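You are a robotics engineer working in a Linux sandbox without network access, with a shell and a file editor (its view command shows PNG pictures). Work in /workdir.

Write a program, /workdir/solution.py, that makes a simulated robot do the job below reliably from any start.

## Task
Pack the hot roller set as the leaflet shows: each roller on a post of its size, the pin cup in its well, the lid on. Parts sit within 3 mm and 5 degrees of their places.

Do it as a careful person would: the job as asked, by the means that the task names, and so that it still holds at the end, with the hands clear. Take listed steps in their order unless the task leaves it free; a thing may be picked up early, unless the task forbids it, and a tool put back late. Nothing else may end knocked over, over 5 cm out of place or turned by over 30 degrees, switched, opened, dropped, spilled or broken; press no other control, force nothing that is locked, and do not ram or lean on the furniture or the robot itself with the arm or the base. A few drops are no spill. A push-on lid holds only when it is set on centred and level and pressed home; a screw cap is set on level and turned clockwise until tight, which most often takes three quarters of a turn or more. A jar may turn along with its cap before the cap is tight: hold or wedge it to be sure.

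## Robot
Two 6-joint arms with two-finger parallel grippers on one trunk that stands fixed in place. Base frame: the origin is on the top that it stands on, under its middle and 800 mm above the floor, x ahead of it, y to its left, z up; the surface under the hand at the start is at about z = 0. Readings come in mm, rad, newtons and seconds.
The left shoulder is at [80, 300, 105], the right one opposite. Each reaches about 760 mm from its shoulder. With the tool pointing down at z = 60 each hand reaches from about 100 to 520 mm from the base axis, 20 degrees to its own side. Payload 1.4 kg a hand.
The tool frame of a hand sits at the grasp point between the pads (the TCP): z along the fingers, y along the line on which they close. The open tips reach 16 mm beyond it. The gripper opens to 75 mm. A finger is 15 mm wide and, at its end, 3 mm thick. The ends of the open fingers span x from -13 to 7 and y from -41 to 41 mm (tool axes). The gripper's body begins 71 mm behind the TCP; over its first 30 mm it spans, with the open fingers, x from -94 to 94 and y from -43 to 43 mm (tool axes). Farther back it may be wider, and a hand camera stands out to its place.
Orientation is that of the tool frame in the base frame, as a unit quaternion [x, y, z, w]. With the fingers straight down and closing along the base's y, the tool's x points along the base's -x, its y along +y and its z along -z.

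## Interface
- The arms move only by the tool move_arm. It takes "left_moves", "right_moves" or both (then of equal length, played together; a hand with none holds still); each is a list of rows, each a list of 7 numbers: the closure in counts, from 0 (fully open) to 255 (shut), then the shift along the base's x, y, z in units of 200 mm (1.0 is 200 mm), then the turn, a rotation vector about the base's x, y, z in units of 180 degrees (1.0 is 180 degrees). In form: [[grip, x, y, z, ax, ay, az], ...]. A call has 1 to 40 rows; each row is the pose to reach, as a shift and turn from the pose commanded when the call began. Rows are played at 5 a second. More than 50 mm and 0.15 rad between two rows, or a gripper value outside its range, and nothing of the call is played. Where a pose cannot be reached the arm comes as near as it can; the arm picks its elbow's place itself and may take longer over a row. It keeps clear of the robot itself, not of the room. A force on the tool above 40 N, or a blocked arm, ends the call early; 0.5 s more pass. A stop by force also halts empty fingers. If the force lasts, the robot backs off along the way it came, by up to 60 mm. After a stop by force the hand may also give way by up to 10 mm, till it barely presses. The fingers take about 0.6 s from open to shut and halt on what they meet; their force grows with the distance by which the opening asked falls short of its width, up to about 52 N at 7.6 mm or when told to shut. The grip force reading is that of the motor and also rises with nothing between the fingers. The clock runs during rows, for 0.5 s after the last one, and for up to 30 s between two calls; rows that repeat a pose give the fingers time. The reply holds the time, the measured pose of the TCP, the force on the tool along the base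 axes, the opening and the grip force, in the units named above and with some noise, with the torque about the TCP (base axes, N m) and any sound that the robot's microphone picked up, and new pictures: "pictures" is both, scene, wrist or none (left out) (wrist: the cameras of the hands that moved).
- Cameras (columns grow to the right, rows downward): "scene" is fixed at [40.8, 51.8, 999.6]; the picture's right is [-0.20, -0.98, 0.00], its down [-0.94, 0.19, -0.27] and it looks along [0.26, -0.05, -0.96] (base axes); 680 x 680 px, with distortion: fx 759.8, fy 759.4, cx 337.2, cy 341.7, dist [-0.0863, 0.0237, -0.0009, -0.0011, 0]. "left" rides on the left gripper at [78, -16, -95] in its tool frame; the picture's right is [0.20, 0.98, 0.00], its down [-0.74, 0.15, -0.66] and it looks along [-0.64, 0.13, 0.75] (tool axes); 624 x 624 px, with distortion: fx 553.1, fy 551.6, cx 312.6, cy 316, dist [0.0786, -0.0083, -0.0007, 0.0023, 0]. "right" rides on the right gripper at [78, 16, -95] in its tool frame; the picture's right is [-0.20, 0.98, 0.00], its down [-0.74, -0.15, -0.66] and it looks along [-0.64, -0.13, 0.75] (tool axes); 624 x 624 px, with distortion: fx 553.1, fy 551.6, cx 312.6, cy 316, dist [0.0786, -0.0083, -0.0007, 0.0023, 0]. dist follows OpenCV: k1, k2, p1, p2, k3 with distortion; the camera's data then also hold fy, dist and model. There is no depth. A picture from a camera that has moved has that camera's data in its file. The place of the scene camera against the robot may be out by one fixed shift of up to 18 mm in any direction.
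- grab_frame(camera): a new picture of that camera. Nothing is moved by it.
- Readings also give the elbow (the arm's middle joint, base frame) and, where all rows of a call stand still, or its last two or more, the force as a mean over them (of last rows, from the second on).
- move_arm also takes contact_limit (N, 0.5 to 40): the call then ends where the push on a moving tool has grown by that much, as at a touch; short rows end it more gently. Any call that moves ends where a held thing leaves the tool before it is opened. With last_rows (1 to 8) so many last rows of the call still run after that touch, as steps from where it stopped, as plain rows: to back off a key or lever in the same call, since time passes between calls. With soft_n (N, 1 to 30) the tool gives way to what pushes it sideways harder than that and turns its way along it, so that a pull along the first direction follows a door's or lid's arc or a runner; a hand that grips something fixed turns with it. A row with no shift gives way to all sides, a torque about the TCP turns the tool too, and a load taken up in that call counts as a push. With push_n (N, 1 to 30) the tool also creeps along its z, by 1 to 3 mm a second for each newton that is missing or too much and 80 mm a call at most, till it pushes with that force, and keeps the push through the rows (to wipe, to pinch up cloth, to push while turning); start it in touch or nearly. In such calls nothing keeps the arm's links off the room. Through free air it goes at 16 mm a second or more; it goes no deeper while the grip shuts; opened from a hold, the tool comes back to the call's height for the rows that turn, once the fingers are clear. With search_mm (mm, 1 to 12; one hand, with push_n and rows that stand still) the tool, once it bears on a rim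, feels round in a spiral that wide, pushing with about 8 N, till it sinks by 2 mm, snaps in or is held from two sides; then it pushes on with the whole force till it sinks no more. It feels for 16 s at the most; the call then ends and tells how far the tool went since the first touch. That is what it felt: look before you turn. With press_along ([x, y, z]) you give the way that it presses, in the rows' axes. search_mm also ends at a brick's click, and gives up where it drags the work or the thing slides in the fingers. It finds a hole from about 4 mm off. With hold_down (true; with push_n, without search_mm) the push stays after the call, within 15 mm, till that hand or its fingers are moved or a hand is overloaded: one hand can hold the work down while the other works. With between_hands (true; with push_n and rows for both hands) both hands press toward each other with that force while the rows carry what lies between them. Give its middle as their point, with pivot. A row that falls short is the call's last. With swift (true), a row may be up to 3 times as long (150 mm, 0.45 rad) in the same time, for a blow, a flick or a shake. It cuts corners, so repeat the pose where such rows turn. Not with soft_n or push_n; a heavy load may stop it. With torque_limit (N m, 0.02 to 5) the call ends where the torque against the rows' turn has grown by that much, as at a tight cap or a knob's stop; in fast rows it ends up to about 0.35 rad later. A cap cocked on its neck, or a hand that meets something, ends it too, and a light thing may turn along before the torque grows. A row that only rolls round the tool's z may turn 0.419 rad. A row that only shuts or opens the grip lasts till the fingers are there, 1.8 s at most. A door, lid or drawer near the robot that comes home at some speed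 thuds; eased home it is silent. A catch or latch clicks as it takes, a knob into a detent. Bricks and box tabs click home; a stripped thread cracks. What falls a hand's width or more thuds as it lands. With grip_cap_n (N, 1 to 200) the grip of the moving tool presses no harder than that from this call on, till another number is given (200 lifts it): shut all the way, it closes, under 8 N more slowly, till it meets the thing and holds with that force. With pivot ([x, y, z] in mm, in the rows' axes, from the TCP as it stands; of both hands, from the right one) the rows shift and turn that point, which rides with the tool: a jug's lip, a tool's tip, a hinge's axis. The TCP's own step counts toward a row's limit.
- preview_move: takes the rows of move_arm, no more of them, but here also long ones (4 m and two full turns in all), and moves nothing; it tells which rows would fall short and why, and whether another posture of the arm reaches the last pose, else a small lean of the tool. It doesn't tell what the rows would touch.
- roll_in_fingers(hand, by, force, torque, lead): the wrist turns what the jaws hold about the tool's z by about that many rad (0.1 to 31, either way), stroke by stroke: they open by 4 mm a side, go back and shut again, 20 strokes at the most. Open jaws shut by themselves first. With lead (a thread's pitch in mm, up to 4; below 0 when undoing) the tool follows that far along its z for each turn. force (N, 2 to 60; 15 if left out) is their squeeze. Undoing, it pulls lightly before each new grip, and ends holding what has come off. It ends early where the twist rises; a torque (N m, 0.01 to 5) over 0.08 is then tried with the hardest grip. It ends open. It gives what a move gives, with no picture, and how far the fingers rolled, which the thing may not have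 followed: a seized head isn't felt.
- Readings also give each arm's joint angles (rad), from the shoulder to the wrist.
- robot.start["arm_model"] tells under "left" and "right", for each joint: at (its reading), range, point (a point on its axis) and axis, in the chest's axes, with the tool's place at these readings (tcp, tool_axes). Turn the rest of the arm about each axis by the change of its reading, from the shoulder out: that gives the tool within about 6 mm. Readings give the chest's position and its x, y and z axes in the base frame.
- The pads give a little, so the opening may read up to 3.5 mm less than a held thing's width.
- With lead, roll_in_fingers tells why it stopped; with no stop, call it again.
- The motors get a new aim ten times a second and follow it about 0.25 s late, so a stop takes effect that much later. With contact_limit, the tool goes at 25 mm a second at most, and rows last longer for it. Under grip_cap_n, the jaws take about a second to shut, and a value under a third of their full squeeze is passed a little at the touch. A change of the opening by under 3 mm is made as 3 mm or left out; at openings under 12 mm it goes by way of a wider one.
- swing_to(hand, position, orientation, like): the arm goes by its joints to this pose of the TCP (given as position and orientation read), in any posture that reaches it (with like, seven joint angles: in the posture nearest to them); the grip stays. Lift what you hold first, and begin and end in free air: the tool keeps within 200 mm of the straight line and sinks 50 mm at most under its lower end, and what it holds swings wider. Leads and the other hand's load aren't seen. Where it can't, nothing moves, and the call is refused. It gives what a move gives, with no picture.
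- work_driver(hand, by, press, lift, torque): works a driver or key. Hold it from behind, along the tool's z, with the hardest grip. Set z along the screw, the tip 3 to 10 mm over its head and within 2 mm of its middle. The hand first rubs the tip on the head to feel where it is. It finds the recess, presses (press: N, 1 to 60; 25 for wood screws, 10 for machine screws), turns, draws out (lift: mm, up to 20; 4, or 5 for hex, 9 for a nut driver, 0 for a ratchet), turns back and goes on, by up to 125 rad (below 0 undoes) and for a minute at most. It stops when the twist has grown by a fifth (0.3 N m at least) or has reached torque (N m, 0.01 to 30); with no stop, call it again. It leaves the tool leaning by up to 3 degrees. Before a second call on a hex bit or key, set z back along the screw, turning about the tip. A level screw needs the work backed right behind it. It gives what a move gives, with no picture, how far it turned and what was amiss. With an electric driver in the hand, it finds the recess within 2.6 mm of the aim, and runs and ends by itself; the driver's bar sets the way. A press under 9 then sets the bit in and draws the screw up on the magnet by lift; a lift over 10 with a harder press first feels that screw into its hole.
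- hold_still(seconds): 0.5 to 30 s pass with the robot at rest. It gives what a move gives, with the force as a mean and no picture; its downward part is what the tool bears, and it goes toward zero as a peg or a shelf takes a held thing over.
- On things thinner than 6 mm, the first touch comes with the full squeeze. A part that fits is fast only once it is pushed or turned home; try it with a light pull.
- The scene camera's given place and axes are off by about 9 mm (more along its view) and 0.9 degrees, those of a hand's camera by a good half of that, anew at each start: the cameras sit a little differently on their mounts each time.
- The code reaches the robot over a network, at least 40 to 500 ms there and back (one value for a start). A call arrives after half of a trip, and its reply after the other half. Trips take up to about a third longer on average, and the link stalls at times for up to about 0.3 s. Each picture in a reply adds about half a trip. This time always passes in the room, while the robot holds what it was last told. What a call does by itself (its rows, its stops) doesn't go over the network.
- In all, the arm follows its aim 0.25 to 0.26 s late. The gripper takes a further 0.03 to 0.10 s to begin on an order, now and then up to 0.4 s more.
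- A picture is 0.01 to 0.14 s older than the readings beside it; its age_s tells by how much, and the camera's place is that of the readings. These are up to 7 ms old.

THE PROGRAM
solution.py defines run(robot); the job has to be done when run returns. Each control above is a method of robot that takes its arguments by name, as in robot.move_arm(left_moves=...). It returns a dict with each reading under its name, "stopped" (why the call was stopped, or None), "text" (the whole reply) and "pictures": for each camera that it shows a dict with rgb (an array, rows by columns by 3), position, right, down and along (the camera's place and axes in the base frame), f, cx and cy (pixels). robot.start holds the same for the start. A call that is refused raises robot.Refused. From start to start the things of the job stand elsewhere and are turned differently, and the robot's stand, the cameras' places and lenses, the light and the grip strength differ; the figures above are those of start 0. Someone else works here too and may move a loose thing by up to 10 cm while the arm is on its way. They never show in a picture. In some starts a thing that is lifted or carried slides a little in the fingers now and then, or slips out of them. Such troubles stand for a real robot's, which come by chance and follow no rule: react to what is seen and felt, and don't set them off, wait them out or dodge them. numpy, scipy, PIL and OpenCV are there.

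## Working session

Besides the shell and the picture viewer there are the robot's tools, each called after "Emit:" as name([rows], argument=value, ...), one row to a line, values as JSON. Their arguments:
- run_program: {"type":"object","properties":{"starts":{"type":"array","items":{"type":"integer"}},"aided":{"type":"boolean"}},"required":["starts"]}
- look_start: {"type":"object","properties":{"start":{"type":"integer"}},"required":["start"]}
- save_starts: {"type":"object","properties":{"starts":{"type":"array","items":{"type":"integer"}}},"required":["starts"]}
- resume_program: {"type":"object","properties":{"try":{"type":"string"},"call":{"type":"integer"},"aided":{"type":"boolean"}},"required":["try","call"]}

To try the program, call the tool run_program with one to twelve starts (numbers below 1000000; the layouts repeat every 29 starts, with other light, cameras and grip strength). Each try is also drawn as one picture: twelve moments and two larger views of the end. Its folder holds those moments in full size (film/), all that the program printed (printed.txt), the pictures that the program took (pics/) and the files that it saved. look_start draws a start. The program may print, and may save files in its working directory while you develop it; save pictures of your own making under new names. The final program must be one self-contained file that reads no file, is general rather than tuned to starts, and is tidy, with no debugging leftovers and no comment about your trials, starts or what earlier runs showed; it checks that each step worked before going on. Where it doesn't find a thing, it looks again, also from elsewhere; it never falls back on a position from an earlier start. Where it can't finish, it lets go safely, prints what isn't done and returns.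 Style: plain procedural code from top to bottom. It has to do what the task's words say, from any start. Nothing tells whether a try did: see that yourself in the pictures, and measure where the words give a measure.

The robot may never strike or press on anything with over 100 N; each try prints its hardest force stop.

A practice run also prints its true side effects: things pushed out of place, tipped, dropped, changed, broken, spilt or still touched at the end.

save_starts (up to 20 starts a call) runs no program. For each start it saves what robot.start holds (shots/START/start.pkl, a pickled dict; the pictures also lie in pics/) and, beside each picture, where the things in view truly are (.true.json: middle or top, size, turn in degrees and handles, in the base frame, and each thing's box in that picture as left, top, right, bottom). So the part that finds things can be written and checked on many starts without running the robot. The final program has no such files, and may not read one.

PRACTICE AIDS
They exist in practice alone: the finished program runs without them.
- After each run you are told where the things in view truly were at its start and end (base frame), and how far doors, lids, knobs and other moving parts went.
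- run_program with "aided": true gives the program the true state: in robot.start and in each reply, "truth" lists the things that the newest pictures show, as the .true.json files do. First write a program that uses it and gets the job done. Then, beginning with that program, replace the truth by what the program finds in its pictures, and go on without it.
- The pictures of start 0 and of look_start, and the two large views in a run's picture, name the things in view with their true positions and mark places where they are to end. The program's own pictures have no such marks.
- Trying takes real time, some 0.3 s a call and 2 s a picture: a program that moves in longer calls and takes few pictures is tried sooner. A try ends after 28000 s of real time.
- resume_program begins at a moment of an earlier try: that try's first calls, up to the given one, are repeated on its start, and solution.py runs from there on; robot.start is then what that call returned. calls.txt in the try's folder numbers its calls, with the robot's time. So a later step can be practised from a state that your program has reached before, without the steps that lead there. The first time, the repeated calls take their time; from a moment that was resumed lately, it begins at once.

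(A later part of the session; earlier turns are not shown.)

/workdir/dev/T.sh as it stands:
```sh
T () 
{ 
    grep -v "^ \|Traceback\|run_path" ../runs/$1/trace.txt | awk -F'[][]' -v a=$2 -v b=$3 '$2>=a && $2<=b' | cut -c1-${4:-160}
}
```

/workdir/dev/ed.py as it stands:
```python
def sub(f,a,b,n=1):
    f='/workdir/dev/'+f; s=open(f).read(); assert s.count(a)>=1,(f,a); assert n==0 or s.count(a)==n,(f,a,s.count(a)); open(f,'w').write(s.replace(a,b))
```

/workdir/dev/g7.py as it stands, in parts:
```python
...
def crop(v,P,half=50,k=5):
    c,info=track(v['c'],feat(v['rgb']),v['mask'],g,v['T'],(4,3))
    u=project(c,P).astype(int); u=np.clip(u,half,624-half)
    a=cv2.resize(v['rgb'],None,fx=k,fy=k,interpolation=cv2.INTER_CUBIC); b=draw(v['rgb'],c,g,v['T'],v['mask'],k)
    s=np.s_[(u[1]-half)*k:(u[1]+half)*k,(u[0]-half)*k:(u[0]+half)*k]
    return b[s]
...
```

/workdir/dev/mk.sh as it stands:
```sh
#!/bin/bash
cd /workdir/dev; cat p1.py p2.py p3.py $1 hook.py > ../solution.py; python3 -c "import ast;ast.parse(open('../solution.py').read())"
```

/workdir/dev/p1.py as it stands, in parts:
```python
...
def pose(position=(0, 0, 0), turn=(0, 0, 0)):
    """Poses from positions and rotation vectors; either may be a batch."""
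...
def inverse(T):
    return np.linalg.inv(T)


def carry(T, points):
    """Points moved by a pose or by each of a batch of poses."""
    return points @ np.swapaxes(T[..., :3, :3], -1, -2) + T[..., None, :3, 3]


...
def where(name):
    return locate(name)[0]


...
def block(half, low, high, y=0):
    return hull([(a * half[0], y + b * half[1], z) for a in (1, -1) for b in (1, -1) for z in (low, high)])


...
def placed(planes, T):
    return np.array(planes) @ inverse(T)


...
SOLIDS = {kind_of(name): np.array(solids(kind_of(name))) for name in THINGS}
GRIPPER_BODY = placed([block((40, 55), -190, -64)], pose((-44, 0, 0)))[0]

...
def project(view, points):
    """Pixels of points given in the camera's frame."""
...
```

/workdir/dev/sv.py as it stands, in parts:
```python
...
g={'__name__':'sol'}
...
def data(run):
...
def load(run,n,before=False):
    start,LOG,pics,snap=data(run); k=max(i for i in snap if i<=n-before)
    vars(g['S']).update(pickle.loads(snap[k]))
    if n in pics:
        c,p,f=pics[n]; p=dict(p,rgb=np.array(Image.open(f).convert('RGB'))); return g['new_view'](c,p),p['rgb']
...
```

View /tmp/a.png

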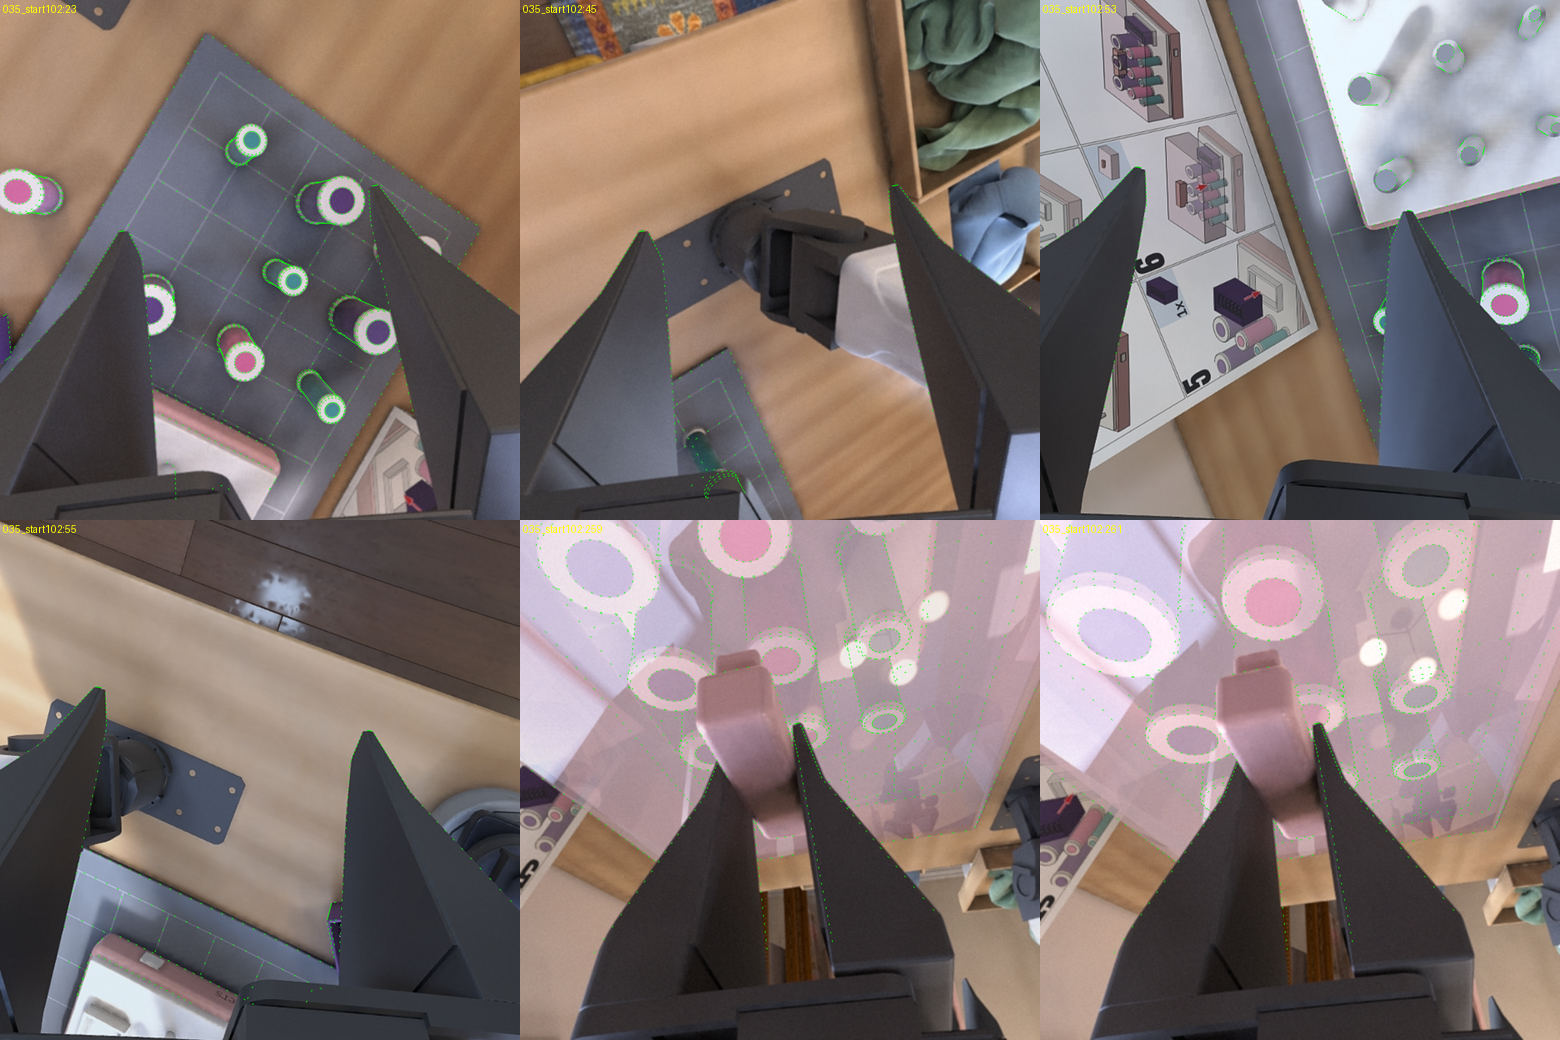

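```bash
cd /workdir/dev && python3 - <<'E'
from sv import *
import cv2
G=g['SimpleNamespace'](**g); S=G.S
ims=[]
for run,n in (('035_start102',45),('035_start102',53),('035_start106',93),('035_start102',261)):
    v,rgb=load(run,n); hand=v.camera.split()[0]
    T=G.inverse(G.where(v.camera))@G.where(hand)
    im=np.clip((rgb/255.)**0.6*255,0,255).astype(np.uint8).copy()
    for x,col in ((-4,(255,0,0)),(2,(0,255,0)),(8,(0,128,255))):
        pts=np.array([(x,y,-64) for y in np.arange(-55,56,5.)])
        for p,y in zip(G.project(v,G.carry(T,pts)),pts[:,1]):
            cv2.circle(im,tuple(int(a) for a in p),3 if y%20==0 else 1,col,-1)
    ims.append(im[380:])
Image.fromarray(np.vstack([np.hstack(ims[:2]),np.hstack(ims[2:])])).save('/tmp/a.png')
E
```

```text
(no output)
```

View /tmp/a.png

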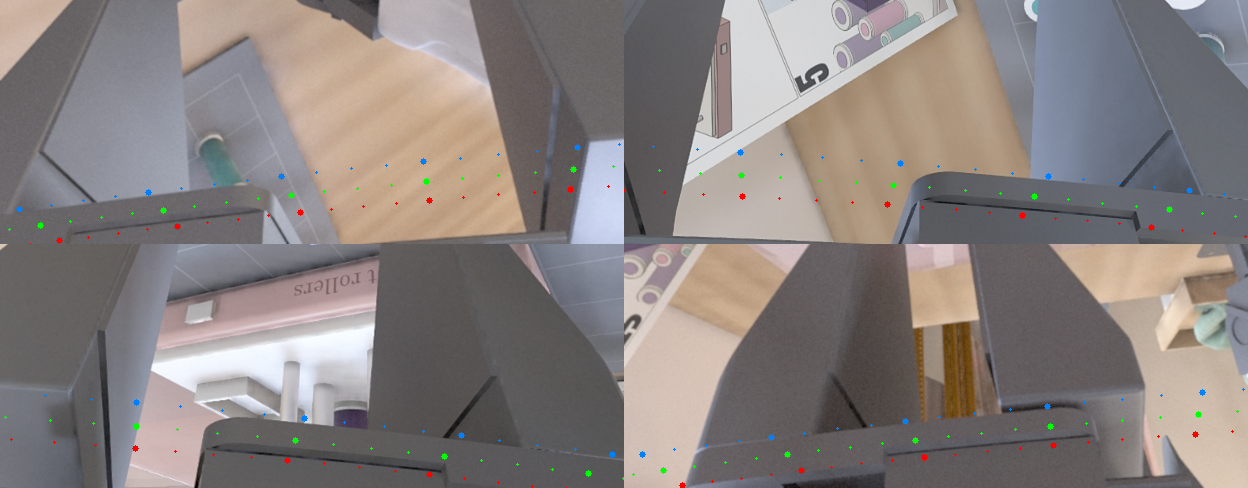

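```bash
cd /workdir/dev && python3 - <<'E'
from ed import sub
sub('p1.py','GRIPPER_BODY = placed([block((40, 55), -190, -64)], pose((-44, 0, 0)))[0]','GRIPPER_BODY = placed([block((46, 55), -190, -64)], pose((-38, 0, 0)))[0]')
E
grep -l "left the tool\|left the fingers" ../runs/*/trace.txt ../runs/*/printed.txt; for f in $(grep -l "left the tool" ../runs/*/trace.txt | grep -v "022_\|021_"); do echo == $f; grep -B4 -A6 -m1 "left the tool" $f | cut -c1-190; done; cat drop.py
```

```text
../runs/019_start67/trace.txt
../runs/022_start76/trace.txt
../runs/022_start77/trace.txt
../runs/022_start79/trace.txt
../runs/019_start67/printed.txt
../runs/022_start76/printed.txt
../runs/022_start77/printed.txt
../runs/022_start79/printed.txt
== ../runs/019_start67/trace.txt
[182]   settle err [-0.5 -0.1  1.5  0.  -0.2 -0.2] sag [-0.1 -0.1  0.1 -0.2  0.1 -0.2] F[ 0.9  0.4 -0.2] w51.7 t455.8
[183] grip (0, 18) F[-0.8 -0.1  0.1] w33.7 t457.8
[184]   glide  [176.7  16.6  64.8] err [ 0.   0.3 -3.  -0.   0.1 -0.2] F[ 0.1  1.9 -1. ] w33.6 t459.8
[184] == take cup None [None, 'cup']
[185] STOPPED stopped in row 28 (right hand): the held thing left the tool; the commanded pose is now the measured one
[185] TEXT stopped in row 28 (right hand): the held thing left the tool; the commanded pose is now the measured one
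[185] SETBACK in travel stopped in row 28 (right hand): the held thing left the tool; the commanded pose is now the measured one
[186] grip (8.0,) F[-0.5  0.5 -0.1] w8.0 t468.7
[187] RECOVERED
[188] travel right [ 195.2 -176.7  276.5] err [-2.6 -0.9  1.7 -0.6  0.1 -0.4] F[ 0.2 -1.9 -2.2] w8.0 t476.9
[189] stock right camera missing  True packed 10

# ---- practice only: let things fall
_DROP = dict(p=0.35, done=set(), lo=0.0, hi=1.0, kinds=None)
_travel = travel
def travel(hand, goal):
    name = held_by(hand); d = _DROP
    d.setdefault('rng', np.random.default_rng(int(abs(S.robot.start['left_position'][2]) * 10)))
    if not name or name in d['done'] or np.linalg.norm((inverse(where('case')) @ goal)[:2, 3]) > 150: return _travel(hand, goal)
    d['done'].add(name)
    if d['rng'].random() > d['p'] or (d['kinds'] and kind_of(name) not in d['kinds']): return _travel(hand, goal)
    path, rest = [joints_now(hand)], route(hand, goal)
    for q in rest: path += between(hand, path[-1], q, 33)
    k = int(d['rng'].uniform(d['lo'], d['hi']) * len(path))
    for first in range(1, k + 1, 30): play(hand, path[first:min(first + 30, k + 1)])
    _t('DROP', name, where(name)[:3, 3], (inverse(where('case')) @ where(name))[:3, 3]); print('DROP', name, (inverse(where('case')) @ where(name))[:3, 3].round())
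    grip(hand, grip_width(name) + 8); S.robot.hold_still(seconds=0.6); grip(hand, 0, 20)
    raise Setback('dropped')
```

```bash
cd /workdir/dev && for k in 1 2 3; do cp p$k.py old/p${k}_c8.py; done; cat p1.py p2.py p3.py > good_035.py; ./mk.sh
```

```text
(no output)
```

Emit:
run_program(starts=[113,114,116,117,118,120,121,122,123,124,125,126])

```text
start 113: the program ran to its end; ended at 509 s after 230 calls; force stops 0; side effects: none; picture: runs/036_start113/film.png
truly, at the start (base frame, mm): roller case middle [303.0, 0.0, 52.0], turned -90.0 degrees; large hair roller middle [223.0, 190.0, 36.0], turned -90.0 degrees; large hair roller middle [303.0, 330.0, 36.0], turned -90.0 degrees; large hair roller middle [383.0, 260.0, 36.0], turned -90.0 degrees; medium hair roller middle [223.0, 260.0, 36.0], turned -90.0 degrees; medium hair roller middle [303.0, 190.0, 36.0], turned -90.0 degrees; medium hair roller middle [383.0, 330.0, 36.0], turned -90.0 degrees; small hair roller middle [223.0, 330.0, 36.0], turned -90.0 degrees; small hair roller middle [383.0, 190.0, 36.0], turned -90.0 degrees; small hair roller middle [303.0, 260.0, 36.0], turned -90.0 degrees; pin cup middle [105.0, 113.0, 20.0], turned -9.0 degrees; clear roller lid middle [303.0, -265.0, 58.0], turned -180.0 degrees; grey work mat middle [303.0, 0.0, 3.0], turned -90.0 degrees; roller leaflet middle [570.0, 5.0, 133.0], turned -90.0 degrees
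truly, at the end (base frame, mm): roller case middle [303.0, 0.0, 52.0], turned -90.0 degrees; large hair roller middle [347.0, 85.0, 80.0], turned -110.0 degrees; large hair roller middle [347.0, 30.0, 80.0], turned -143.0 degrees; large hair roller middle [347.0, -25.0, 80.0], turned -130.0 degrees; medium hair roller middle [299.0, 85.0, 80.0], turned -126.0 degrees; medium hair roller middle [299.0, 30.0, 80.0], turned -90.0 degrees; medium hair roller middle [299.0, -25.0, 80.0], turned -120.0 degrees; small hair roller middle [257.0, 85.0, 80.0], turned 130.0 degrees; small hair roller middle [257.0, 30.0, 80.0], turned -160.0 degrees; small hair roller middle [257.0, -25.0, 80.0], turned -169.0 degrees; pin cup middle [304.0, -84.0, 69.0], turned -90.0 degrees; clear roller lid middle [303.0, 1.0, 94.0], turned -90.0 degrees; polish lid middle [230.0, -640.0, 15.0], turned -90.0 degrees; polish tin middle [230.0, -640.0, 8.0], turned -90.0 degrees; polish dauber middle [220.0, -730.0, 37.0], turned -90.0 degrees; shoe brush middle [325.0, -700.0, 20.0], turned -85.0 degrees
The set is packed.
calls 230 pics 59 packed 11 setbacks 0

start 114: the program ran to its end; ended at 602 s after 238 calls; force stops 0; side effects: none; picture: runs/036_start114/film.png
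truly, at the start (base frame, mm): roller case middle [303.0, -150.0, 52.0], turned -90.0 degrees; large hair roller middle [223.0, 40.0, 36.0], turned -90.0 degrees; large hair roller middle [303.0, 180.0, 36.0], turned -90.0 degrees; large hair roller middle [383.0, 110.0, 36.0], turned -90.0 degrees; medium hair roller middle [108.0, -87.0, 31.0], turned 29.0 degrees; medium hair roller middle [303.0, 40.0, 36.0], turned -90.0 degrees; medium hair roller middle [383.0, 180.0, 36.0], turned -90.0 degrees; small hair roller middle [223.0, 180.0, 36.0], turned -90.0 degrees; small hair roller middle [383.0, 40.0, 36.0], turned -90.0 degrees; small hair roller middle [303.0, 110.0, 36.0], turned -90.0 degrees; pin cup middle [119.0, 75.0, 23.0], turned 76.0 degrees; clear roller lid middle [303.0, -415.0, 58.0], turned 180.0 degrees; grey work mat middle [303.0, -150.0, 3.0], turned -90.0 degrees; roller leaflet middle [567.0, -150.0, 133.0], turned -90.0 degrees; second bench drawer middle [108.0, -308.0, -127.0], slid to 0.0 (shut 0.0, open 340.0); first bench drawer middle [108.0, 197.0, -127.0], slid to 0.0 (shut 0.0, open 340.0)
truly, at the end (base frame, mm): roller case middle [303.0, -150.0, 52.0], turned -90.0 degrees; large hair roller middle [347.0, -175.0, 80.0], turned -151.0 degrees; large hair roller middle [347.0, -120.0, 80.0], turned -120.0 degrees; large hair roller middle [347.0, -65.0, 80.0], turned -110.0 degrees; medium hair roller middle [299.0, -120.0, 80.0], turned -32.0 degrees; medium hair roller middle [299.0, -175.0, 80.0], turned -139.0 degrees; medium hair roller middle [299.0, -65.0, 80.0], turned -90.0 degrees; small hair roller middle [257.0, -175.0, 80.0], turned -141.0 degrees; small hair roller middle [257.0, -65.0, 80.0], turned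 -20.0 degrees; small hair roller middle [257.0, -120.0, 80.0], turned -151.0 degrees; pin cup middle [303.0, -233.0, 69.0], turned 90.0 degrees; clear roller lid middle [304.0, -150.0, 94.0], turned -90.0 degrees; green t-shirt middle [-48.0, 588.0, 48.0], its own corners (two of the hem, then the upper outer ends) [[-44.0, 472.0, 19.0], [-68.0, 603.0, 7.0], [77.0, 496.0, 8.0], [-110.0, 515.0, 7.0]], the middle of its top edge [-19.0, 717.0, 10.0], 13% lying open; polish lid middle [230.0, -790.0, 15.0], turned -90.0 degrees; polish tin middle [230.0, -790.0, 8.0], turned -90.0 degrees; polish dauber middle [220.0, -880.0, 37.0], turned -90.0 degrees
truly, parts that move: second bench drawer slides from 0 (shut) to 340 (open) mm: 0 at the start, 0 to 0 on the way, 0 at the end; first bench drawer slides from 0 (shut) to 340 (open) mm: 0 at the start, 0 to 0 on the way, 0 at the end
The set is packed.
calls 238 pics 62 packed 11 setbacks 0

start 116: the program ran to its end; ended at 510 s after 238 calls; force stops 0; side effects: none; picture: runs/036_start116/film.png
truly, at the start (base frame, mm): roller case middle [303.0, -100.0, 52.0], turned -90.0 degrees; large hair roller middle [223.0, 90.0, 36.0], turned -90.0 degrees; large hair roller middle [303.0, 230.0, 36.0], turned -90.0 degrees; large hair roller middle [383.0, 160.0, 36.0], turned -90.0 degrees; medium hair roller middle [223.0, 160.0, 36.0], turned -90.0 degrees; medium hair roller middle [303.0, 90.0, 36.0], turned -90.0 degrees; medium hair roller middle [383.0, 230.0, 36.0], turned -90.0 degrees; small hair roller middle [223.0, 230.0, 36.0], turned -90.0 degrees; small hair roller middle [383.0, 90.0, 36.0], turned -90.0 degrees; small hair roller middle [303.0, 160.0, 36.0], turned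 -90.0 degrees; pin cup middle [181.0, -30.0, 25.0], turned -180.0 degrees; clear roller lid middle [303.0, -365.0, 58.0], turned -180.0 degrees; grey work mat middle [303.0, -100.0, 3.0], turned -90.0 degrees; roller leaflet middle [567.0, -100.0, 133.0], turned -90.0 degrees; first bench drawer middle [108.0, 247.0, -127.0], slid to 0.0 (shut 0.0, open 340.0); second bench drawer middle [108.0, -258.0, -127.0], slid to 0.0 (shut 0.0, open 340.0)
truly, at the end (base frame, mm): roller case middle [303.0, -100.0, 52.0], turned -90.0 degrees; large hair roller middle [347.0, -125.0, 80.0], turned -140.0 degrees; large hair roller middle [347.0, -70.0, 80.0], turned -120.0 degrees; large hair roller middle [347.0, -15.0, 80.0], turned -120.0 degrees; medium hair roller middle [299.0, -125.0, 80.0], turned -141.0 degrees; medium hair roller middle [299.0, -70.0, 80.0], turned -101.0 degrees; medium hair roller middle [299.0, -15.0, 80.0], turned -100.0 degrees; small hair roller middle [257.0, -15.0, 80.0], turned 169.0 degrees; small hair roller middle [257.0, -125.0, 80.0], turned -150.0 degrees; small hair roller middle [257.0, -70.0, 80.0], turned -150.0 degrees; pin cup middle [303.0, -183.0, 69.0], turned 91.0 degrees; clear roller lid middle [304.0, -100.0, 94.0], turned -90.0 degrees; polish lid middle [230.0, -740.0, 15.0], turned -90.0 degrees; polish tin middle [230.0, -740.0, 8.0], turned -90.0 degrees; polish dauber middle [220.0, -830.0, 37.0], turned -90.0 degrees; shoe brush middle [325.0, -800.0, 20.0], turned -85.0 degrees
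truly, parts that move: first bench drawer slides from 0 (shut) to 340 (open) mm: 0 at the start, 0 to 0 on the way, 0 at the end; second bench drawer slides from 0 (shut) to 340 (open) mm: 0 at the start, 0 to 0 on the way, 0 at the end; third bench drawer slides from 0 (shut) to 340 (open) mm: 0 at the start, 0 to 0 on the way, 0 at the end
The set is packed.
calls 238 pics 57 packed 11 setbacks 0

start 117: the program ran to its end; ended at 600 s after 246 calls; force stops 0; side effects: none; picture: runs/036_start117/film.png
truly, at the start (base frame, mm): roller case middle [303.0, -150.0, 52.0], turned -90.0 degrees; large hair roller middle [223.0, 40.0, 36.0], turned -90.0 degrees; large hair roller middle [303.0, 180.0, 36.0], turned -90.0 degrees; large hair roller middle [383.0, 110.0, 36.0], turned -90.0 degrees; medium hair roller middle [27.0, -84.0, 31.0], turned 168.0 degrees; medium hair roller middle [303.0, 40.0, 36.0], turned -90.0 degrees; medium hair roller middle [383.0, 180.0, 36.0], turned -90.0 degrees; small hair roller middle [223.0, 180.0, 36.0], turned -90.0 degrees; small hair roller middle [383.0, 40.0, 36.0], turned -90.0 degrees; small hair roller middle [303.0, 110.0, 36.0], turned -90.0 degrees; pin cup middle [123.0, -81.0, 22.0], turned 25.0 degrees; clear roller lid middle [303.0, -415.0, 58.0], turned -180.0 degrees; grey work mat middle [303.0, -150.0, 3.0], turned -90.0 degrees; roller leaflet middle [567.0, -150.0, 133.0], turned -90.0 degrees
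truly, at the end (base frame, mm): roller case middle [303.0, -150.0, 52.0], turned -90.0 degrees; large hair roller middle [347.0, -120.0, 80.0], turned -139.0 degrees; large hair roller middle [347.0, -65.0, 80.0], turned -119.0 degrees; large hair roller middle [347.0, -175.0, 80.0], turned -117.0 degrees; medium hair roller middle [299.0, -175.0, 80.0], turned 78.0 degrees; medium hair roller middle [299.0, -120.0, 80.0], turned -110.0 degrees; medium hair roller middle [299.0, -65.0, 80.0], turned -100.0 degrees; small hair roller middle [257.0, -175.0, 80.0], turned -160.0 degrees; small hair roller middle [257.0, -120.0, 80.0], turned -109.0 degrees; small hair roller middle [257.0, -65.0, 80.0], turned -130.0 degrees; pin cup middle [303.0, -234.0, 69.0], turned -90.0 degrees; clear roller lid middle [304.0, -150.0, 94.0], turned -90.0 degrees; polish lid middle [230.0, -790.0, 15.0], turned -90.0 degrees; polish tin middle [230.0, -790.0, 8.0], turned -90.0 degrees; polish dauber middle [220.0, -880.0, 37.0], turned -90.0 degrees; shoe brush middle [325.0, -850.0, 20.0], turned -85.0 degrees
The set is packed.
calls 246 pics 61 packed 11 setbacks 0

start 118: the program ran to its end; ended at 575 s after 257 calls; force stops 0; side effects: none; picture: runs/036_start118/film.png
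truly, at the start (base frame, mm): roller case middle [303.0, -150.0, 52.0], turned -90.0 degrees; large hair roller middle [223.0, 40.0, 36.0], turned -90.0 degrees; large hair roller middle [303.0, 180.0, 36.0], turned -90.0 degrees; large hair roller middle [383.0, 110.0, 36.0], turned -90.0 degrees; medium hair roller middle [223.0, 110.0, 36.0], turned -90.0 degrees; medium hair roller middle [303.0, 40.0, 36.0], turned -90.0 degrees; medium hair roller middle [383.0, 180.0, 36.0], turned -90.0 degrees; small hair roller middle [223.0, 180.0, 36.0], turned -90.0 degrees; small hair roller middle [383.0, 40.0, 36.0], turned -90.0 degrees; small hair roller middle [303.0, 110.0, 36.0], turned -90.0 degrees; pin cup middle [106.0, 39.0, 20.0], turned -86.0 degrees; clear roller lid middle [303.0, -415.0, 58.0], turned -180.0 degrees; grey work mat middle [303.0, -150.0, 3.0], turned -90.0 degrees; roller leaflet middle [567.0, -150.0, 133.0], turned -90.0 degrees; second bench drawer middle [108.0, -308.0, -127.0], slid to 0.0 (shut 0.0, open 340.0)
truly, at the end (base frame, mm): roller case middle [303.0, -150.0, 52.0], turned -90.0 degrees; large hair roller middle [347.0, -120.0, 80.0], turned -139.0 degrees; large hair roller middle [347.0, -65.0, 80.0], turned -120.0 degrees; large hair roller middle [347.0, -175.0, 80.0], turned -118.0 degrees; medium hair roller middle [299.0, -175.0, 80.0], turned -162.0 degrees; medium hair roller middle [299.0, -119.0, 80.0], turned -111.0 degrees; medium hair roller middle [299.0, -65.0, 80.0], turned -151.0 degrees; small hair roller middle [257.0, -175.0, 80.0], turned -140.0 degrees; small hair roller middle [257.0, -120.0, 80.0], turned -109.0 degrees; small hair roller middle [257.0, -65.0, 80.0], turned -59.0 degrees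; pin cup middle [303.0, -233.0, 69.0], turned 90.0 degrees; clear roller lid middle [304.0, -149.0, 94.0], turned -90.0 degrees; polish lid middle [230.0, -790.0, 15.0], turned -90.0 degrees; polish tin middle [230.0, -790.0, 8.0], turned -90.0 degrees; polish dauber middle [220.0, -880.0, 37.0], turned -90.0 degrees; shoe brush middle [325.0, -850.0, 20.0], turned -85.0 degrees
truly, parts that move: second bench drawer slides from 0 (shut) to 340 (open) mm: 0 at the start, 0 to 0 on the way, 0 at the end
The set is packed.
calls 257 pics 62 packed 11 setbacks 0

start 120: the program ran to its end; ended at 654 s after 242 calls; force stops 0; side effects: none; picture: runs/036_start120/film.png
truly, at the start (base frame, mm): roller case middle [303.0, -150.0, 52.0], turned -90.0 degrees; large hair roller middle [223.0, 40.0, 36.0], turned -90.0 degrees; large hair roller middle [303.0, 180.0, 36.0], turned -90.0 degrees; large hair roller middle [383.0, 110.0, 36.0], turned -90.0 degrees; medium hair roller middle [223.0, 110.0, 36.0], turned -90.0 degrees; medium hair roller middle [303.0, 40.0, 36.0], turned -90.0 degrees; medium hair roller middle [383.0, 180.0, 36.0], turned -90.0 degrees; small hair roller middle [223.0, 180.0, 36.0], turned -90.0 degrees; small hair roller middle [383.0, 40.0, 36.0], turned -90.0 degrees; small hair roller middle [303.0, 110.0, 36.0], turned -90.0 degrees; pin cup middle [104.0, -63.0, 20.0], turned -116.0 degrees; clear roller lid middle [303.0, -415.0, 58.0], turned -180.0 degrees; grey work mat middle [303.0, -150.0, 3.0], turned -90.0 degrees; roller leaflet middle [567.0, -150.0, 133.0], turned -90.0 degrees; second bench drawer middle [108.0, -308.0, -127.0], slid to 0.0 (shut 0.0, open 340.0); first bench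 drawer middle [108.0, 197.0, -127.0], slid to 0.0 (shut 0.0, open 340.0)
truly, at the end (base frame, mm): roller case middle [303.0, -150.0, 52.0], turned -90.0 degrees; large hair roller middle [347.0, -120.0, 80.0], turned -141.0 degrees; large hair roller middle [347.0, -175.0, 80.0], turned -130.0 degrees; large hair roller middle [347.0, -65.0, 80.0], turned -103.0 degrees; medium hair roller middle [299.0, -120.0, 80.0], turned -140.0 degrees; medium hair roller middle [299.0, -175.0, 80.0], turned -139.0 degrees; medium hair roller middle [299.0, -65.0, 80.0], turned -90.0 degrees; small hair roller middle [257.0, -175.0, 80.0], turned -141.0 degrees; small hair roller middle [257.0, -65.0, 80.0], turned -19.0 degrees; small hair roller middle [257.0, -120.0, 80.0], turned -139.0 degrees; pin cup middle [303.0, -233.0, 69.0], turned 90.0 degrees; clear roller lid middle [304.0, -149.0, 94.0], turned -90.0 degrees; polish lid middle [230.0, -790.0, 15.0], turned -90.0 degrees; green t-shirt middle [-48.0, 588.0, 48.0], its own corners (two of the hem, then the upper outer ends) [[-44.0, 472.0, 19.0], [-68.0, 603.0, 7.0], [77.0, 496.0, 8.0], [-110.0, 515.0, 7.0]], the middle of its top edge [-19.0, 717.0, 10.0], 13% lying open; polish tin middle [230.0, -790.0, 8.0], turned -90.0 degrees; polish dauber middle [220.0, -880.0, 37.0], turned -90.0 degrees
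truly, parts that move: second bench drawer slides from 0 (shut) to 340 (open) mm: 0 at the start, 0 to 0 on the way, 0 at the end; first bench drawer slides from 0 (shut) to 340 (open) mm: 0 at the start, 0 to 0 on the way, 0 at the end
The set is packed.
calls 242 pics 60 packed 11 setbacks 0

start 121: the program ran to its end; ended at 532 s after 238 calls; force stops 0; side effects: none; picture: runs/036_start121/film.png
truly, at the start (base frame, mm): roller case middle [303.0, 0.0, 52.0], turned -90.0 degrees; large hair roller middle [223.0, 190.0, 36.0], turned -90.0 degrees; large hair roller middle [303.0, 330.0, 36.0], turned -90.0 degrees; large hair roller middle [383.0, 260.0, 36.0], turned -90.0 degrees; medium hair roller middle [223.0, 260.0, 36.0], turned -90.0 degrees; medium hair roller middle [303.0, 190.0, 36.0], turned -90.0 degrees; medium hair roller middle [383.0, 330.0, 36.0], turned -90.0 degrees; small hair roller middle [223.0, 330.0, 36.0], turned -90.0 degrees; small hair roller middle [383.0, 190.0, 36.0], turned -90.0 degrees; small hair roller middle [303.0, 260.0, 36.0], turned -90.0 degrees; pin cup middle [112.0, 131.0, 20.0], turned 51.0 degrees; clear roller lid middle [303.0, -265.0, 58.0], turned -180.0 degrees; grey work mat middle [303.0, 0.0, 3.0], turned -90.0 degrees; roller leaflet middle [577.0, 9.0, 133.0], turned -90.0 degrees
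truly, at the end (base frame, mm): roller case middle [303.0, 0.0, 52.0], turned -90.0 degrees; large hair roller middle [346.0, 85.0, 80.0], turned -109.0 degrees; large hair roller middle [347.0, 30.0, 80.0], turned -140.0 degrees; large hair roller middle [347.0, -25.0, 80.0], turned -129.0 degrees; medium hair roller middle [299.0, 85.0, 80.0], turned -129.0 degrees; medium hair roller middle [299.0, -25.0, 80.0], turned -89.0 degrees; medium hair roller middle [299.0, 30.0, 80.0], turned -119.0 degrees; small hair roller middle [257.0, 85.0, 80.0], turned -69.0 degrees; small hair roller middle [257.0, -25.0, 80.0], turned -159.0 degrees; small hair roller middle [257.0, 30.0, 80.0], turned -99.0 degrees; pin cup middle [304.0, -84.0, 69.0], turned -90.0 degrees; clear roller lid middle [303.0, 1.0, 94.0], turned -90.0 degrees; polish lid middle [230.0, -640.0, 15.0], turned -90.0 degrees; polish tin middle [230.0, -640.0, 8.0], turned -90.0 degrees; polish dauber middle [220.0, -730.0, 37.0], turned -90.0 degrees; shoe brush middle [325.0, -700.0, 20.0], turned -85.0 degrees
The set is packed.
calls 238 pics 59 packed 11 setbacks 0

start 122: the program ran to its end; ended at 562 s after 255 calls; force stops 0; side effects: none; picture: runs/036_start122/film.png
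truly, at the start (base frame, mm): roller case middle [303.0, -50.0, 52.0], turned -90.0 degrees; large hair roller middle [223.0, 140.0, 36.0], turned -90.0 degrees; large hair roller middle [303.0, 280.0, 36.0], turned -90.0 degrees; large hair roller middle [383.0, 210.0, 36.0], turned -90.0 degrees; medium hair roller middle [95.0, 11.0, 31.0], turned 25.0 degrees; medium hair roller middle [303.0, 140.0, 36.0], turned -90.0 degrees; medium hair roller middle [383.0, 280.0, 36.0], turned -90.0 degrees; small hair roller middle [223.0, 280.0, 36.0], turned -90.0 degrees; small hair roller middle [383.0, 140.0, 36.0], turned -90.0 degrees; small hair roller middle [303.0, 210.0, 36.0], turned -90.0 degrees; pin cup middle [94.0, 105.0, 20.0], turned 155.0 degrees; clear roller lid middle [303.0, -315.0, 58.0], turned -180.0 degrees; grey work mat middle [303.0, -50.0, 3.0], turned -90.0 degrees; roller leaflet middle [567.0, -50.0, 133.0], turned -90.0 degrees
truly, at the end (base frame, mm): roller case middle [303.0, -50.0, 52.0], turned -90.0 degrees; large hair roller middle [347.0, -75.0, 80.0], turned -110.0 degrees; large hair roller middle [347.0, -20.0, 80.0], turned -129.0 degrees; large hair roller middle [347.0, 35.0, 80.0], turned -110.0 degrees; medium hair roller middle [299.0, -75.0, 80.0], turned -34.0 degrees; medium hair roller middle [299.0, 35.0, 80.0], turned -79.0 degrees; medium hair roller middle [299.0, -20.0, 80.0], turned -109.0 degrees; small hair roller middle [257.0, 36.0, 80.0], turned -50.0 degrees; small hair roller middle [257.0, -20.0, 80.0], turned -149.0 degrees; small hair roller middle [257.0, -75.0, 80.0], turned -160.0 degrees; pin cup middle [303.0, -133.0, 69.0], turned 90.0 degrees; clear roller lid middle [303.0, -49.0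, 94.0], turned -90.0 degrees; polish lid middle [230.0, -690.0, 15.0], turned -90.0 degrees; polish tin middle [230.0, -690.0, 8.0], turned -90.0 degrees; polish dauber middle [220.0, -780.0, 37.0], turned -90.0 degrees; shoe brush middle [325.0, -750.0, 20.0], turned -85.0 degrees
The set is packed.
calls 255 pics 59 packed 11 setbacks 0

start 123: the program ran to its end; ended at 526 s after 245 calls; force stops 0; side effects: none; picture: runs/036_start123/film.png
truly, at the start (base frame, mm): roller case middle [303.0, -150.0, 52.0], turned -90.0 degrees; large hair roller middle [223.0, 40.0, 36.0], turned -90.0 degrees; large hair roller middle [303.0, 180.0, 36.0], turned -90.0 degrees; large hair roller middle [383.0, 110.0, 36.0], turned -90.0 degrees; medium hair roller middle [223.0, 110.0, 36.0], turned -90.0 degrees; medium hair roller middle [303.0, 40.0, 36.0], turned -90.0 degrees; medium hair roller middle [383.0, 180.0, 36.0], turned -90.0 degrees; small hair roller middle [223.0, 180.0, 36.0], turned -90.0 degrees; small hair roller middle [383.0, 40.0, 36.0], turned -90.0 degrees; small hair roller middle [303.0, 110.0, 36.0], turned -90.0 degrees; pin cup middle [181.0, -80.0, 25.0], turned -180.0 degrees; clear roller lid middle [303.0, -415.0, 58.0], turned -180.0 degrees; grey work mat middle [303.0, -150.0, 3.0], turned -90.0 degrees; roller leaflet middle [571.0, -147.0, 133.0], turned -91.0 degrees
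truly, at the end (base frame, mm): roller case middle [303.0, -150.0, 52.0], turned -90.0 degrees; large hair roller middle [346.0, -175.0, 80.0], turned -140.0 degrees; large hair roller middle [347.0, -120.0, 80.0], turned -119.0 degrees; large hair roller middle [347.0, -65.0, 80.0], turned -109.0 degrees; medium hair roller middle [299.0, -120.0, 80.0], turned -162.0 degrees; medium hair roller middle [299.0, -175.0, 80.0], turned -128.0 degrees; medium hair roller middle [299.0, -65.0, 80.0], turned -91.0 degrees; small hair roller middle [257.0, -175.0, 80.0], turned -160.0 degrees; small hair roller middle [257.0, -120.0, 80.0], turned -109.0 degrees; small hair roller middle [257.0, -65.0, 80.0], turned -139.0 degrees; pin cup middle [303.0, -233.0, 69.0], turned 90.0 degrees; clear roller lid middle [304.0, -149.0, 94.0], turned -90.0 degrees; polish lid middle [230.0, -790.0, 15.0], turned -90.0 degrees; polish tin middle [230.0, -790.0, 8.0], turned -90.0 degrees; polish dauber middle [220.0, -880.0, 37.0], turned -90.0 degrees; shoe brush middle [325.0, -850.0, 20.0], turned -85.0 degrees
The set is packed.
calls 245 pics 59 packed 11 setbacks 0

start 124: the program ran to its end; ended at 590 s after 252 calls; force stops 0; side effects: none; picture: runs/036_start124/film.png
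truly, at the start (base frame, mm): roller case middle [303.0, -150.0, 52.0], turned -90.0 degrees; large hair roller middle [223.0, 40.0, 36.0], turned -90.0 degrees; large hair roller middle [303.0, 180.0, 36.0], turned -90.0 degrees; large hair roller middle [383.0, 110.0, 36.0], turned -90.0 degrees; medium hair roller middle [223.0, 110.0, 36.0], turned -90.0 degrees; medium hair roller middle [303.0, 40.0, 36.0], turned -90.0 degrees; medium hair roller middle [383.0, 180.0, 36.0], turned -90.0 degrees; small hair roller middle [223.0, 180.0, 36.0], turned -90.0 degrees; small hair roller middle [383.0, 40.0, 36.0], turned -90.0 degrees; small hair roller middle [159.0, 224.0, 36.0], turned -75.0 degrees; pin cup middle [118.0, -20.0, 23.0], turned 115.0 degrees; clear roller lid middle [303.0, -415.0, 58.0], turned 180.0 degrees; grey work mat middle [303.0, -150.0, 3.0], turned -90.0 degrees; roller leaflet middle [580.0, -144.0, 133.0], turned -91.0 degrees
truly, at the end (base frame, mm): roller case middle [303.0, -150.0, 52.0], turned -90.0 degrees; large hair roller middle [347.0, -119.0, 80.0], turned -139.0 degrees; large hair roller middle [347.0, -65.0, 80.0], turned -109.0 degrees; large hair roller middle [347.0, -175.0, 80.0], turned -119.0 degrees; medium hair roller middle [299.0, -120.0, 80.0], turned -149.0 degrees; medium hair roller middle [299.0, -174.0, 80.0], turned -110.0 degrees; medium hair roller middle [299.0, -65.0, 80.0], turned -100.0 degrees; small hair roller middle [257.0, -175.0, 80.0], turned -150.0 degrees; small hair roller middle [257.0, -65.0, 80.0], turned -19.0 degrees; small hair roller middle [257.0, -120.0, 80.0], turned -164.0 degrees; pin cup middle [303.0, -233.0, 69.0], turned 90.0 degrees; clear roller lid middle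 [304.0, -151.0, 94.0], turned -90.0 degrees; polish lid middle [230.0, -790.0, 15.0], turned -90.0 degrees; green t-shirt middle [-48.0, 588.0, 48.0], its own corners (two of the hem, then the upper outer ends) [[-44.0, 472.0, 19.0], [-68.0, 603.0, 7.0], [77.0, 496.0, 8.0], [-110.0, 515.0, 7.0]], the middle of its top edge [-19.0, 717.0, 10.0], 13% lying open; polish tin middle [230.0, -790.0, 8.0], turned -90.0 degrees; blue shorts middle [271.0, 675.0, -71.0], its own corners (two of the hem, then the upper outer ends) [[262.0, 623.0, -103.0], [379.0, 628.0, -103.0], [393.0, 736.0, -101.0], [244.0, 763.0, -101.0]], the middle of its top edge [349.0, 691.0, -103.0], 18% lying open
The set is packed.
calls 252 pics 61 packed 11 setbacks 0

start 125: the program ran to its end; ended at 554 s after 244 calls; force stops 0; side effects: none; picture: runs/036_start125/film.png
truly, at the start (base frame, mm): roller case middle [303.0, -50.0, 52.0], turned -90.0 degrees; large hair roller middle [223.0, 140.0, 36.0], turned -90.0 degrees; large hair roller middle [303.0, 280.0, 36.0], turned -90.0 degrees; large hair roller middle [383.0, 210.0, 36.0], turned -90.0 degrees; medium hair roller middle [223.0, 210.0, 36.0], turned -90.0 degrees; medium hair roller middle [303.0, 140.0, 36.0], turned -90.0 degrees; medium hair roller middle [383.0, 280.0, 36.0], turned -90.0 degrees; small hair roller middle [223.0, 280.0, 36.0], turned -90.0 degrees; small hair roller middle [383.0, 140.0, 36.0], turned -90.0 degrees; small hair roller middle [303.0, 210.0, 36.0], turned -90.0 degrees; pin cup middle [181.0, 20.0, 25.0], turned -180.0 degrees; clear roller lid middle [303.0, -315.0, 58.0], turned -180.0 degrees; grey work mat middle [303.0, -50.0, 3.0], turned -90.0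 degrees; roller leaflet middle [577.0, -50.0, 133.0], turned -91.0 degrees; first bench drawer middle [108.0, 297.0, -127.0], slid to 0.0 (shut 0.0, open 340.0); second bench drawer middle [108.0, -208.0, -127.0], slid to 0.0 (shut 0.0, open 340.0)
truly, at the end (base frame, mm): roller case middle [303.0, -50.0, 52.0], turned -90.0 degrees; large hair roller middle [347.0, -75.0, 80.0], turned -149.0 degrees; large hair roller middle [347.0, 35.0, 80.0], turned -129.0 degrees; large hair roller middle [347.0, -20.0, 80.0], turned -119.0 degrees; medium hair roller middle [299.0, 35.0, 80.0], turned -120.0 degrees; medium hair roller middle [299.0, -75.0, 80.0], turned -120.0 degrees; medium hair roller middle [299.0, -20.0, 80.0], turned -119.0 degrees; small hair roller middle [257.0, -75.0, 80.0], turned -149.0 degrees; small hair roller middle [257.0, -20.0, 80.0], turned -159.0 degrees; pin cup middle [303.0, -133.0, 69.0], turned 90.0 degrees; clear roller lid middle [303.0, -49.0, 94.0], turned -90.0 degrees; polish lid middle [230.0, -690.0, 15.0], turned -90.0 degrees; polish tin middle [230.0, -690.0, 8.0], turned -90.0 degrees; polish dauber middle [220.0, -780.0, 37.0], turned -90.0 degrees; shoe brush middle [325.0, -750.0, 20.0], turned -85.0 degrees; green t-shirt middle [-48.0, 688.0, 48.0], its own corners (two of the hem, then the upper outer ends) [[-44.0, 572.0, 19.0], [-68.0, 703.0, 7.0], [77.0, 596.0, 8.0], [-110.0, 615.0, 7.0]], the middle of its top edge [-19.0, 817.0, 10.0], 13% lying open
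truly, parts that move: first bench drawer slides from 0 (shut) to 340 (open) mm: 0 at the start, 0 to 0 on the way, 0 at the end; second bench drawer slides from 0 (shut) to 340 (open) mm: 0 at the start, 0 to 0 on the way, 0 at the end; third bench drawer slides from 0 (shut) to 340 (open) mm: 0 at the start, 0 to 0 on the way, 0 at the end
The set is packed.
calls 244 pics 59 packed 11 setbacks 0

start 126: the program ran to its end; ended at 604 s after 262 calls; force stops 0; side effects: none; picture: runs/036_start126/film.png
truly, at the start (base frame, mm): roller case middle [303.0, 50.0, 52.0], turned -90.0 degrees; large hair roller middle [223.0, 240.0, 36.0], turned -90.0 degrees; large hair roller middle [303.0, 380.0, 36.0], turned -90.0 degrees; large hair roller middle [383.0, 310.0, 36.0], turned -90.0 degrees; medium hair roller middle [223.0, 310.0, 36.0], turned -90.0 degrees; medium hair roller middle [303.0, 240.0, 36.0], turned -90.0 degrees; medium hair roller middle [383.0, 380.0, 36.0], turned -90.0 degrees; small hair roller middle [223.0, 380.0, 36.0], turned -90.0 degrees; small hair roller middle [383.0, 240.0, 36.0], turned -90.0 degrees; small hair roller middle [303.0, 310.0, 36.0], turned -90.0 degrees; pin cup middle [52.0, 133.0, 20.0], turned -172.0 degrees; clear roller lid middle [303.0, -215.0, 58.0], turned -180.0 degrees; grey work mat middle [303.0, 50.0, 3.0], turned -90.0 degrees; roller leaflet middle [567.0, 50.0, 133.0], turned -90.0 degrees
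truly, at the end (base frame, mm): roller case middle [303.0, 50.0, 52.0], turned -90.0 degrees; large hair roller middle [347.0, 135.0, 80.0], turned -139.0 degrees; large hair roller middle [347.0, 80.0, 80.0], turned -150.0 degrees; large hair roller middle [347.0, 25.0, 80.0], turned -130.0 degrees; medium hair roller middle [299.0, 135.0, 80.0], turned -70.0 degrees; medium hair roller middle [300.0, 80.0, 80.0], turned -96.0 degrees; medium hair roller middle [298.0, 25.0, 80.0], turned -122.0 degrees; small hair roller middle [257.0, 135.0, 80.0], turned -101.0 degrees; small hair roller middle [257.0, 80.0, 80.0], turned -101.0 degrees; small hair roller middle [257.0, 25.0, 80.0], turned -101.0 degrees; pin cup middle [303.0, -34.0, 69.0], turned 90.0 degrees; clear roller lid middle [304.0, 51.0, 94.0], turned -90.0 degrees; polish lid middle [230.0, -590.0, 15.0], turned -90.0 degrees; polish dauber middle [220.0, -680.0, 37.0], turned -90.0 degrees; shoe brush middle [325.0, -650.0, 20.0], turned -85.0 degrees; green t-shirt middle [-48.0, 788.0, 48.0], its own corners (two of the hem, then the upper outer ends) [[-44.0, 672.0, 19.0], [-68.0, 803.0, 7.0], [77.0, 696.0, 8.0], [-110.0, 715.0, 7.0]], the middle of its top edge [-19.0, 917.0, 10.0], 13% lying open
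The set is packed.
calls 262 pics 66 packed 11 setbacks 0
```

```bash
cd /workdir/dev && ls ../runs/036_start125 ../runs/036_start125/film; python3 - <<'E'
from sv import *
start,LOG,pics,snap=data('036_start125')
ks=sorted(pics); print(ks[-12:])
E
. ./T.sh; T 036_start125 205 250 150 | grep "look\|follow\|stock\|=="
```

```text
../runs/036_start125:
calls.txt
film
film.png
log.pkl
pics
printed.txt
snap.pkl
solution.py
trace.txt

../runs/036_start125/film:
00_0s.png
01_33s.png
02_66s.png
03_93s.png
04_141s.png
05_168s.png
06_216s.png
07_265s.png
08_331s.png
09_390s.png
10_486s.png
11_554s.png
[197, 202, 208, 210, 212, 218, 221, 223, 230, 232, 234, 242]
[206] == take cup None [None, 'cup']
[208] look right ok l1 m1 ld ce mt BAD 
[208] follow cup True cp:97/.61/.55/.8 right [ 2.8 -0.3 33.4 -4.5  0.6  0.1]
[210] look right ok m1 l1 ce ld mt BAD 
[210] follow cup True cp:97/.59/.57/.8 right [ 2.6 -0.4 33.3 -4.2  0.7 -0. ]
[212] look right ok m1 ce l1 ld BAD 
[212] follow cup True cp:110/.64/.50/.7 right [ 2.4 -0.5 34.1 -4.2  0.  -0.2]
[218] look right ok ce m1 l1 mt ld BAD 
[218] follow cup True cp:107/.69/.53/.9 case [ -0.9 -83.2  43.6   0.7   0.8  -0.5]
[218] == seat cup True [None, None]
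[221] stock right camera missing  True packed 10
[223] look right ok  BAD 
[223] follow lid True ld:116/.81/.78/.7 None [ 301.2 -311.4    5.    -0.2   -0.1    0.8]
[228] == take lid None [None, 'lid']
[230] look right ok l2 m3 s3 m2 l3 s2 BAD mt:205/.48/.45/-1.0
[230] follow lid True ld:72/.79/.75/.9 right [ 35.8  -0.1  95.9 -20.1  -0.1   0.1]
[232] look right ok l2 s2 s3 m2 l1 l3 m3 ce m1 BAD mt:178/.32/.29/-1.0
[232] follow lid True ld:73/.80/.74/.9 right [ 35.8  -0.2  95.9 -20.1  -0.1   0. ]
[234] look right ok l2 s2 s3 l1 m1 s1 m2 l3 BAD mt:130/.33/.27/-1.0
[234] follow lid True ld:73/.80/.77/.9 right [ 35.7  -0.3  96.1 -20.1  -0.1  -0. ]
[242] look right ok l2 s2 s3 l3 m3 m2 ce l1 BAD mt:219/.44/.37/-1.0
[242] follow lid True ld:112/.78/.75/.8 case [ 0.6  1.6 35.  -0.2 -0.1 90.1]
[242] == seat lid True [None, None]
```

```bash
cd /workdir/dev && python3 - <<'E'
from sv import *
v,rgb=load('036_start125',221)
a=Image.open('../runs/036_start125/film/11_554s.png').convert('RGB'); print(a.size)
w,h=a.size
a=a.crop((int(w*.3),int(h*.3),int(w*.8),int(h*.8))).resize((624,624))
Image.fromarray(np.hstack([rgb,np.array(a)])).save('/tmp/a.png')
E
```

```text
(640, 400)
```

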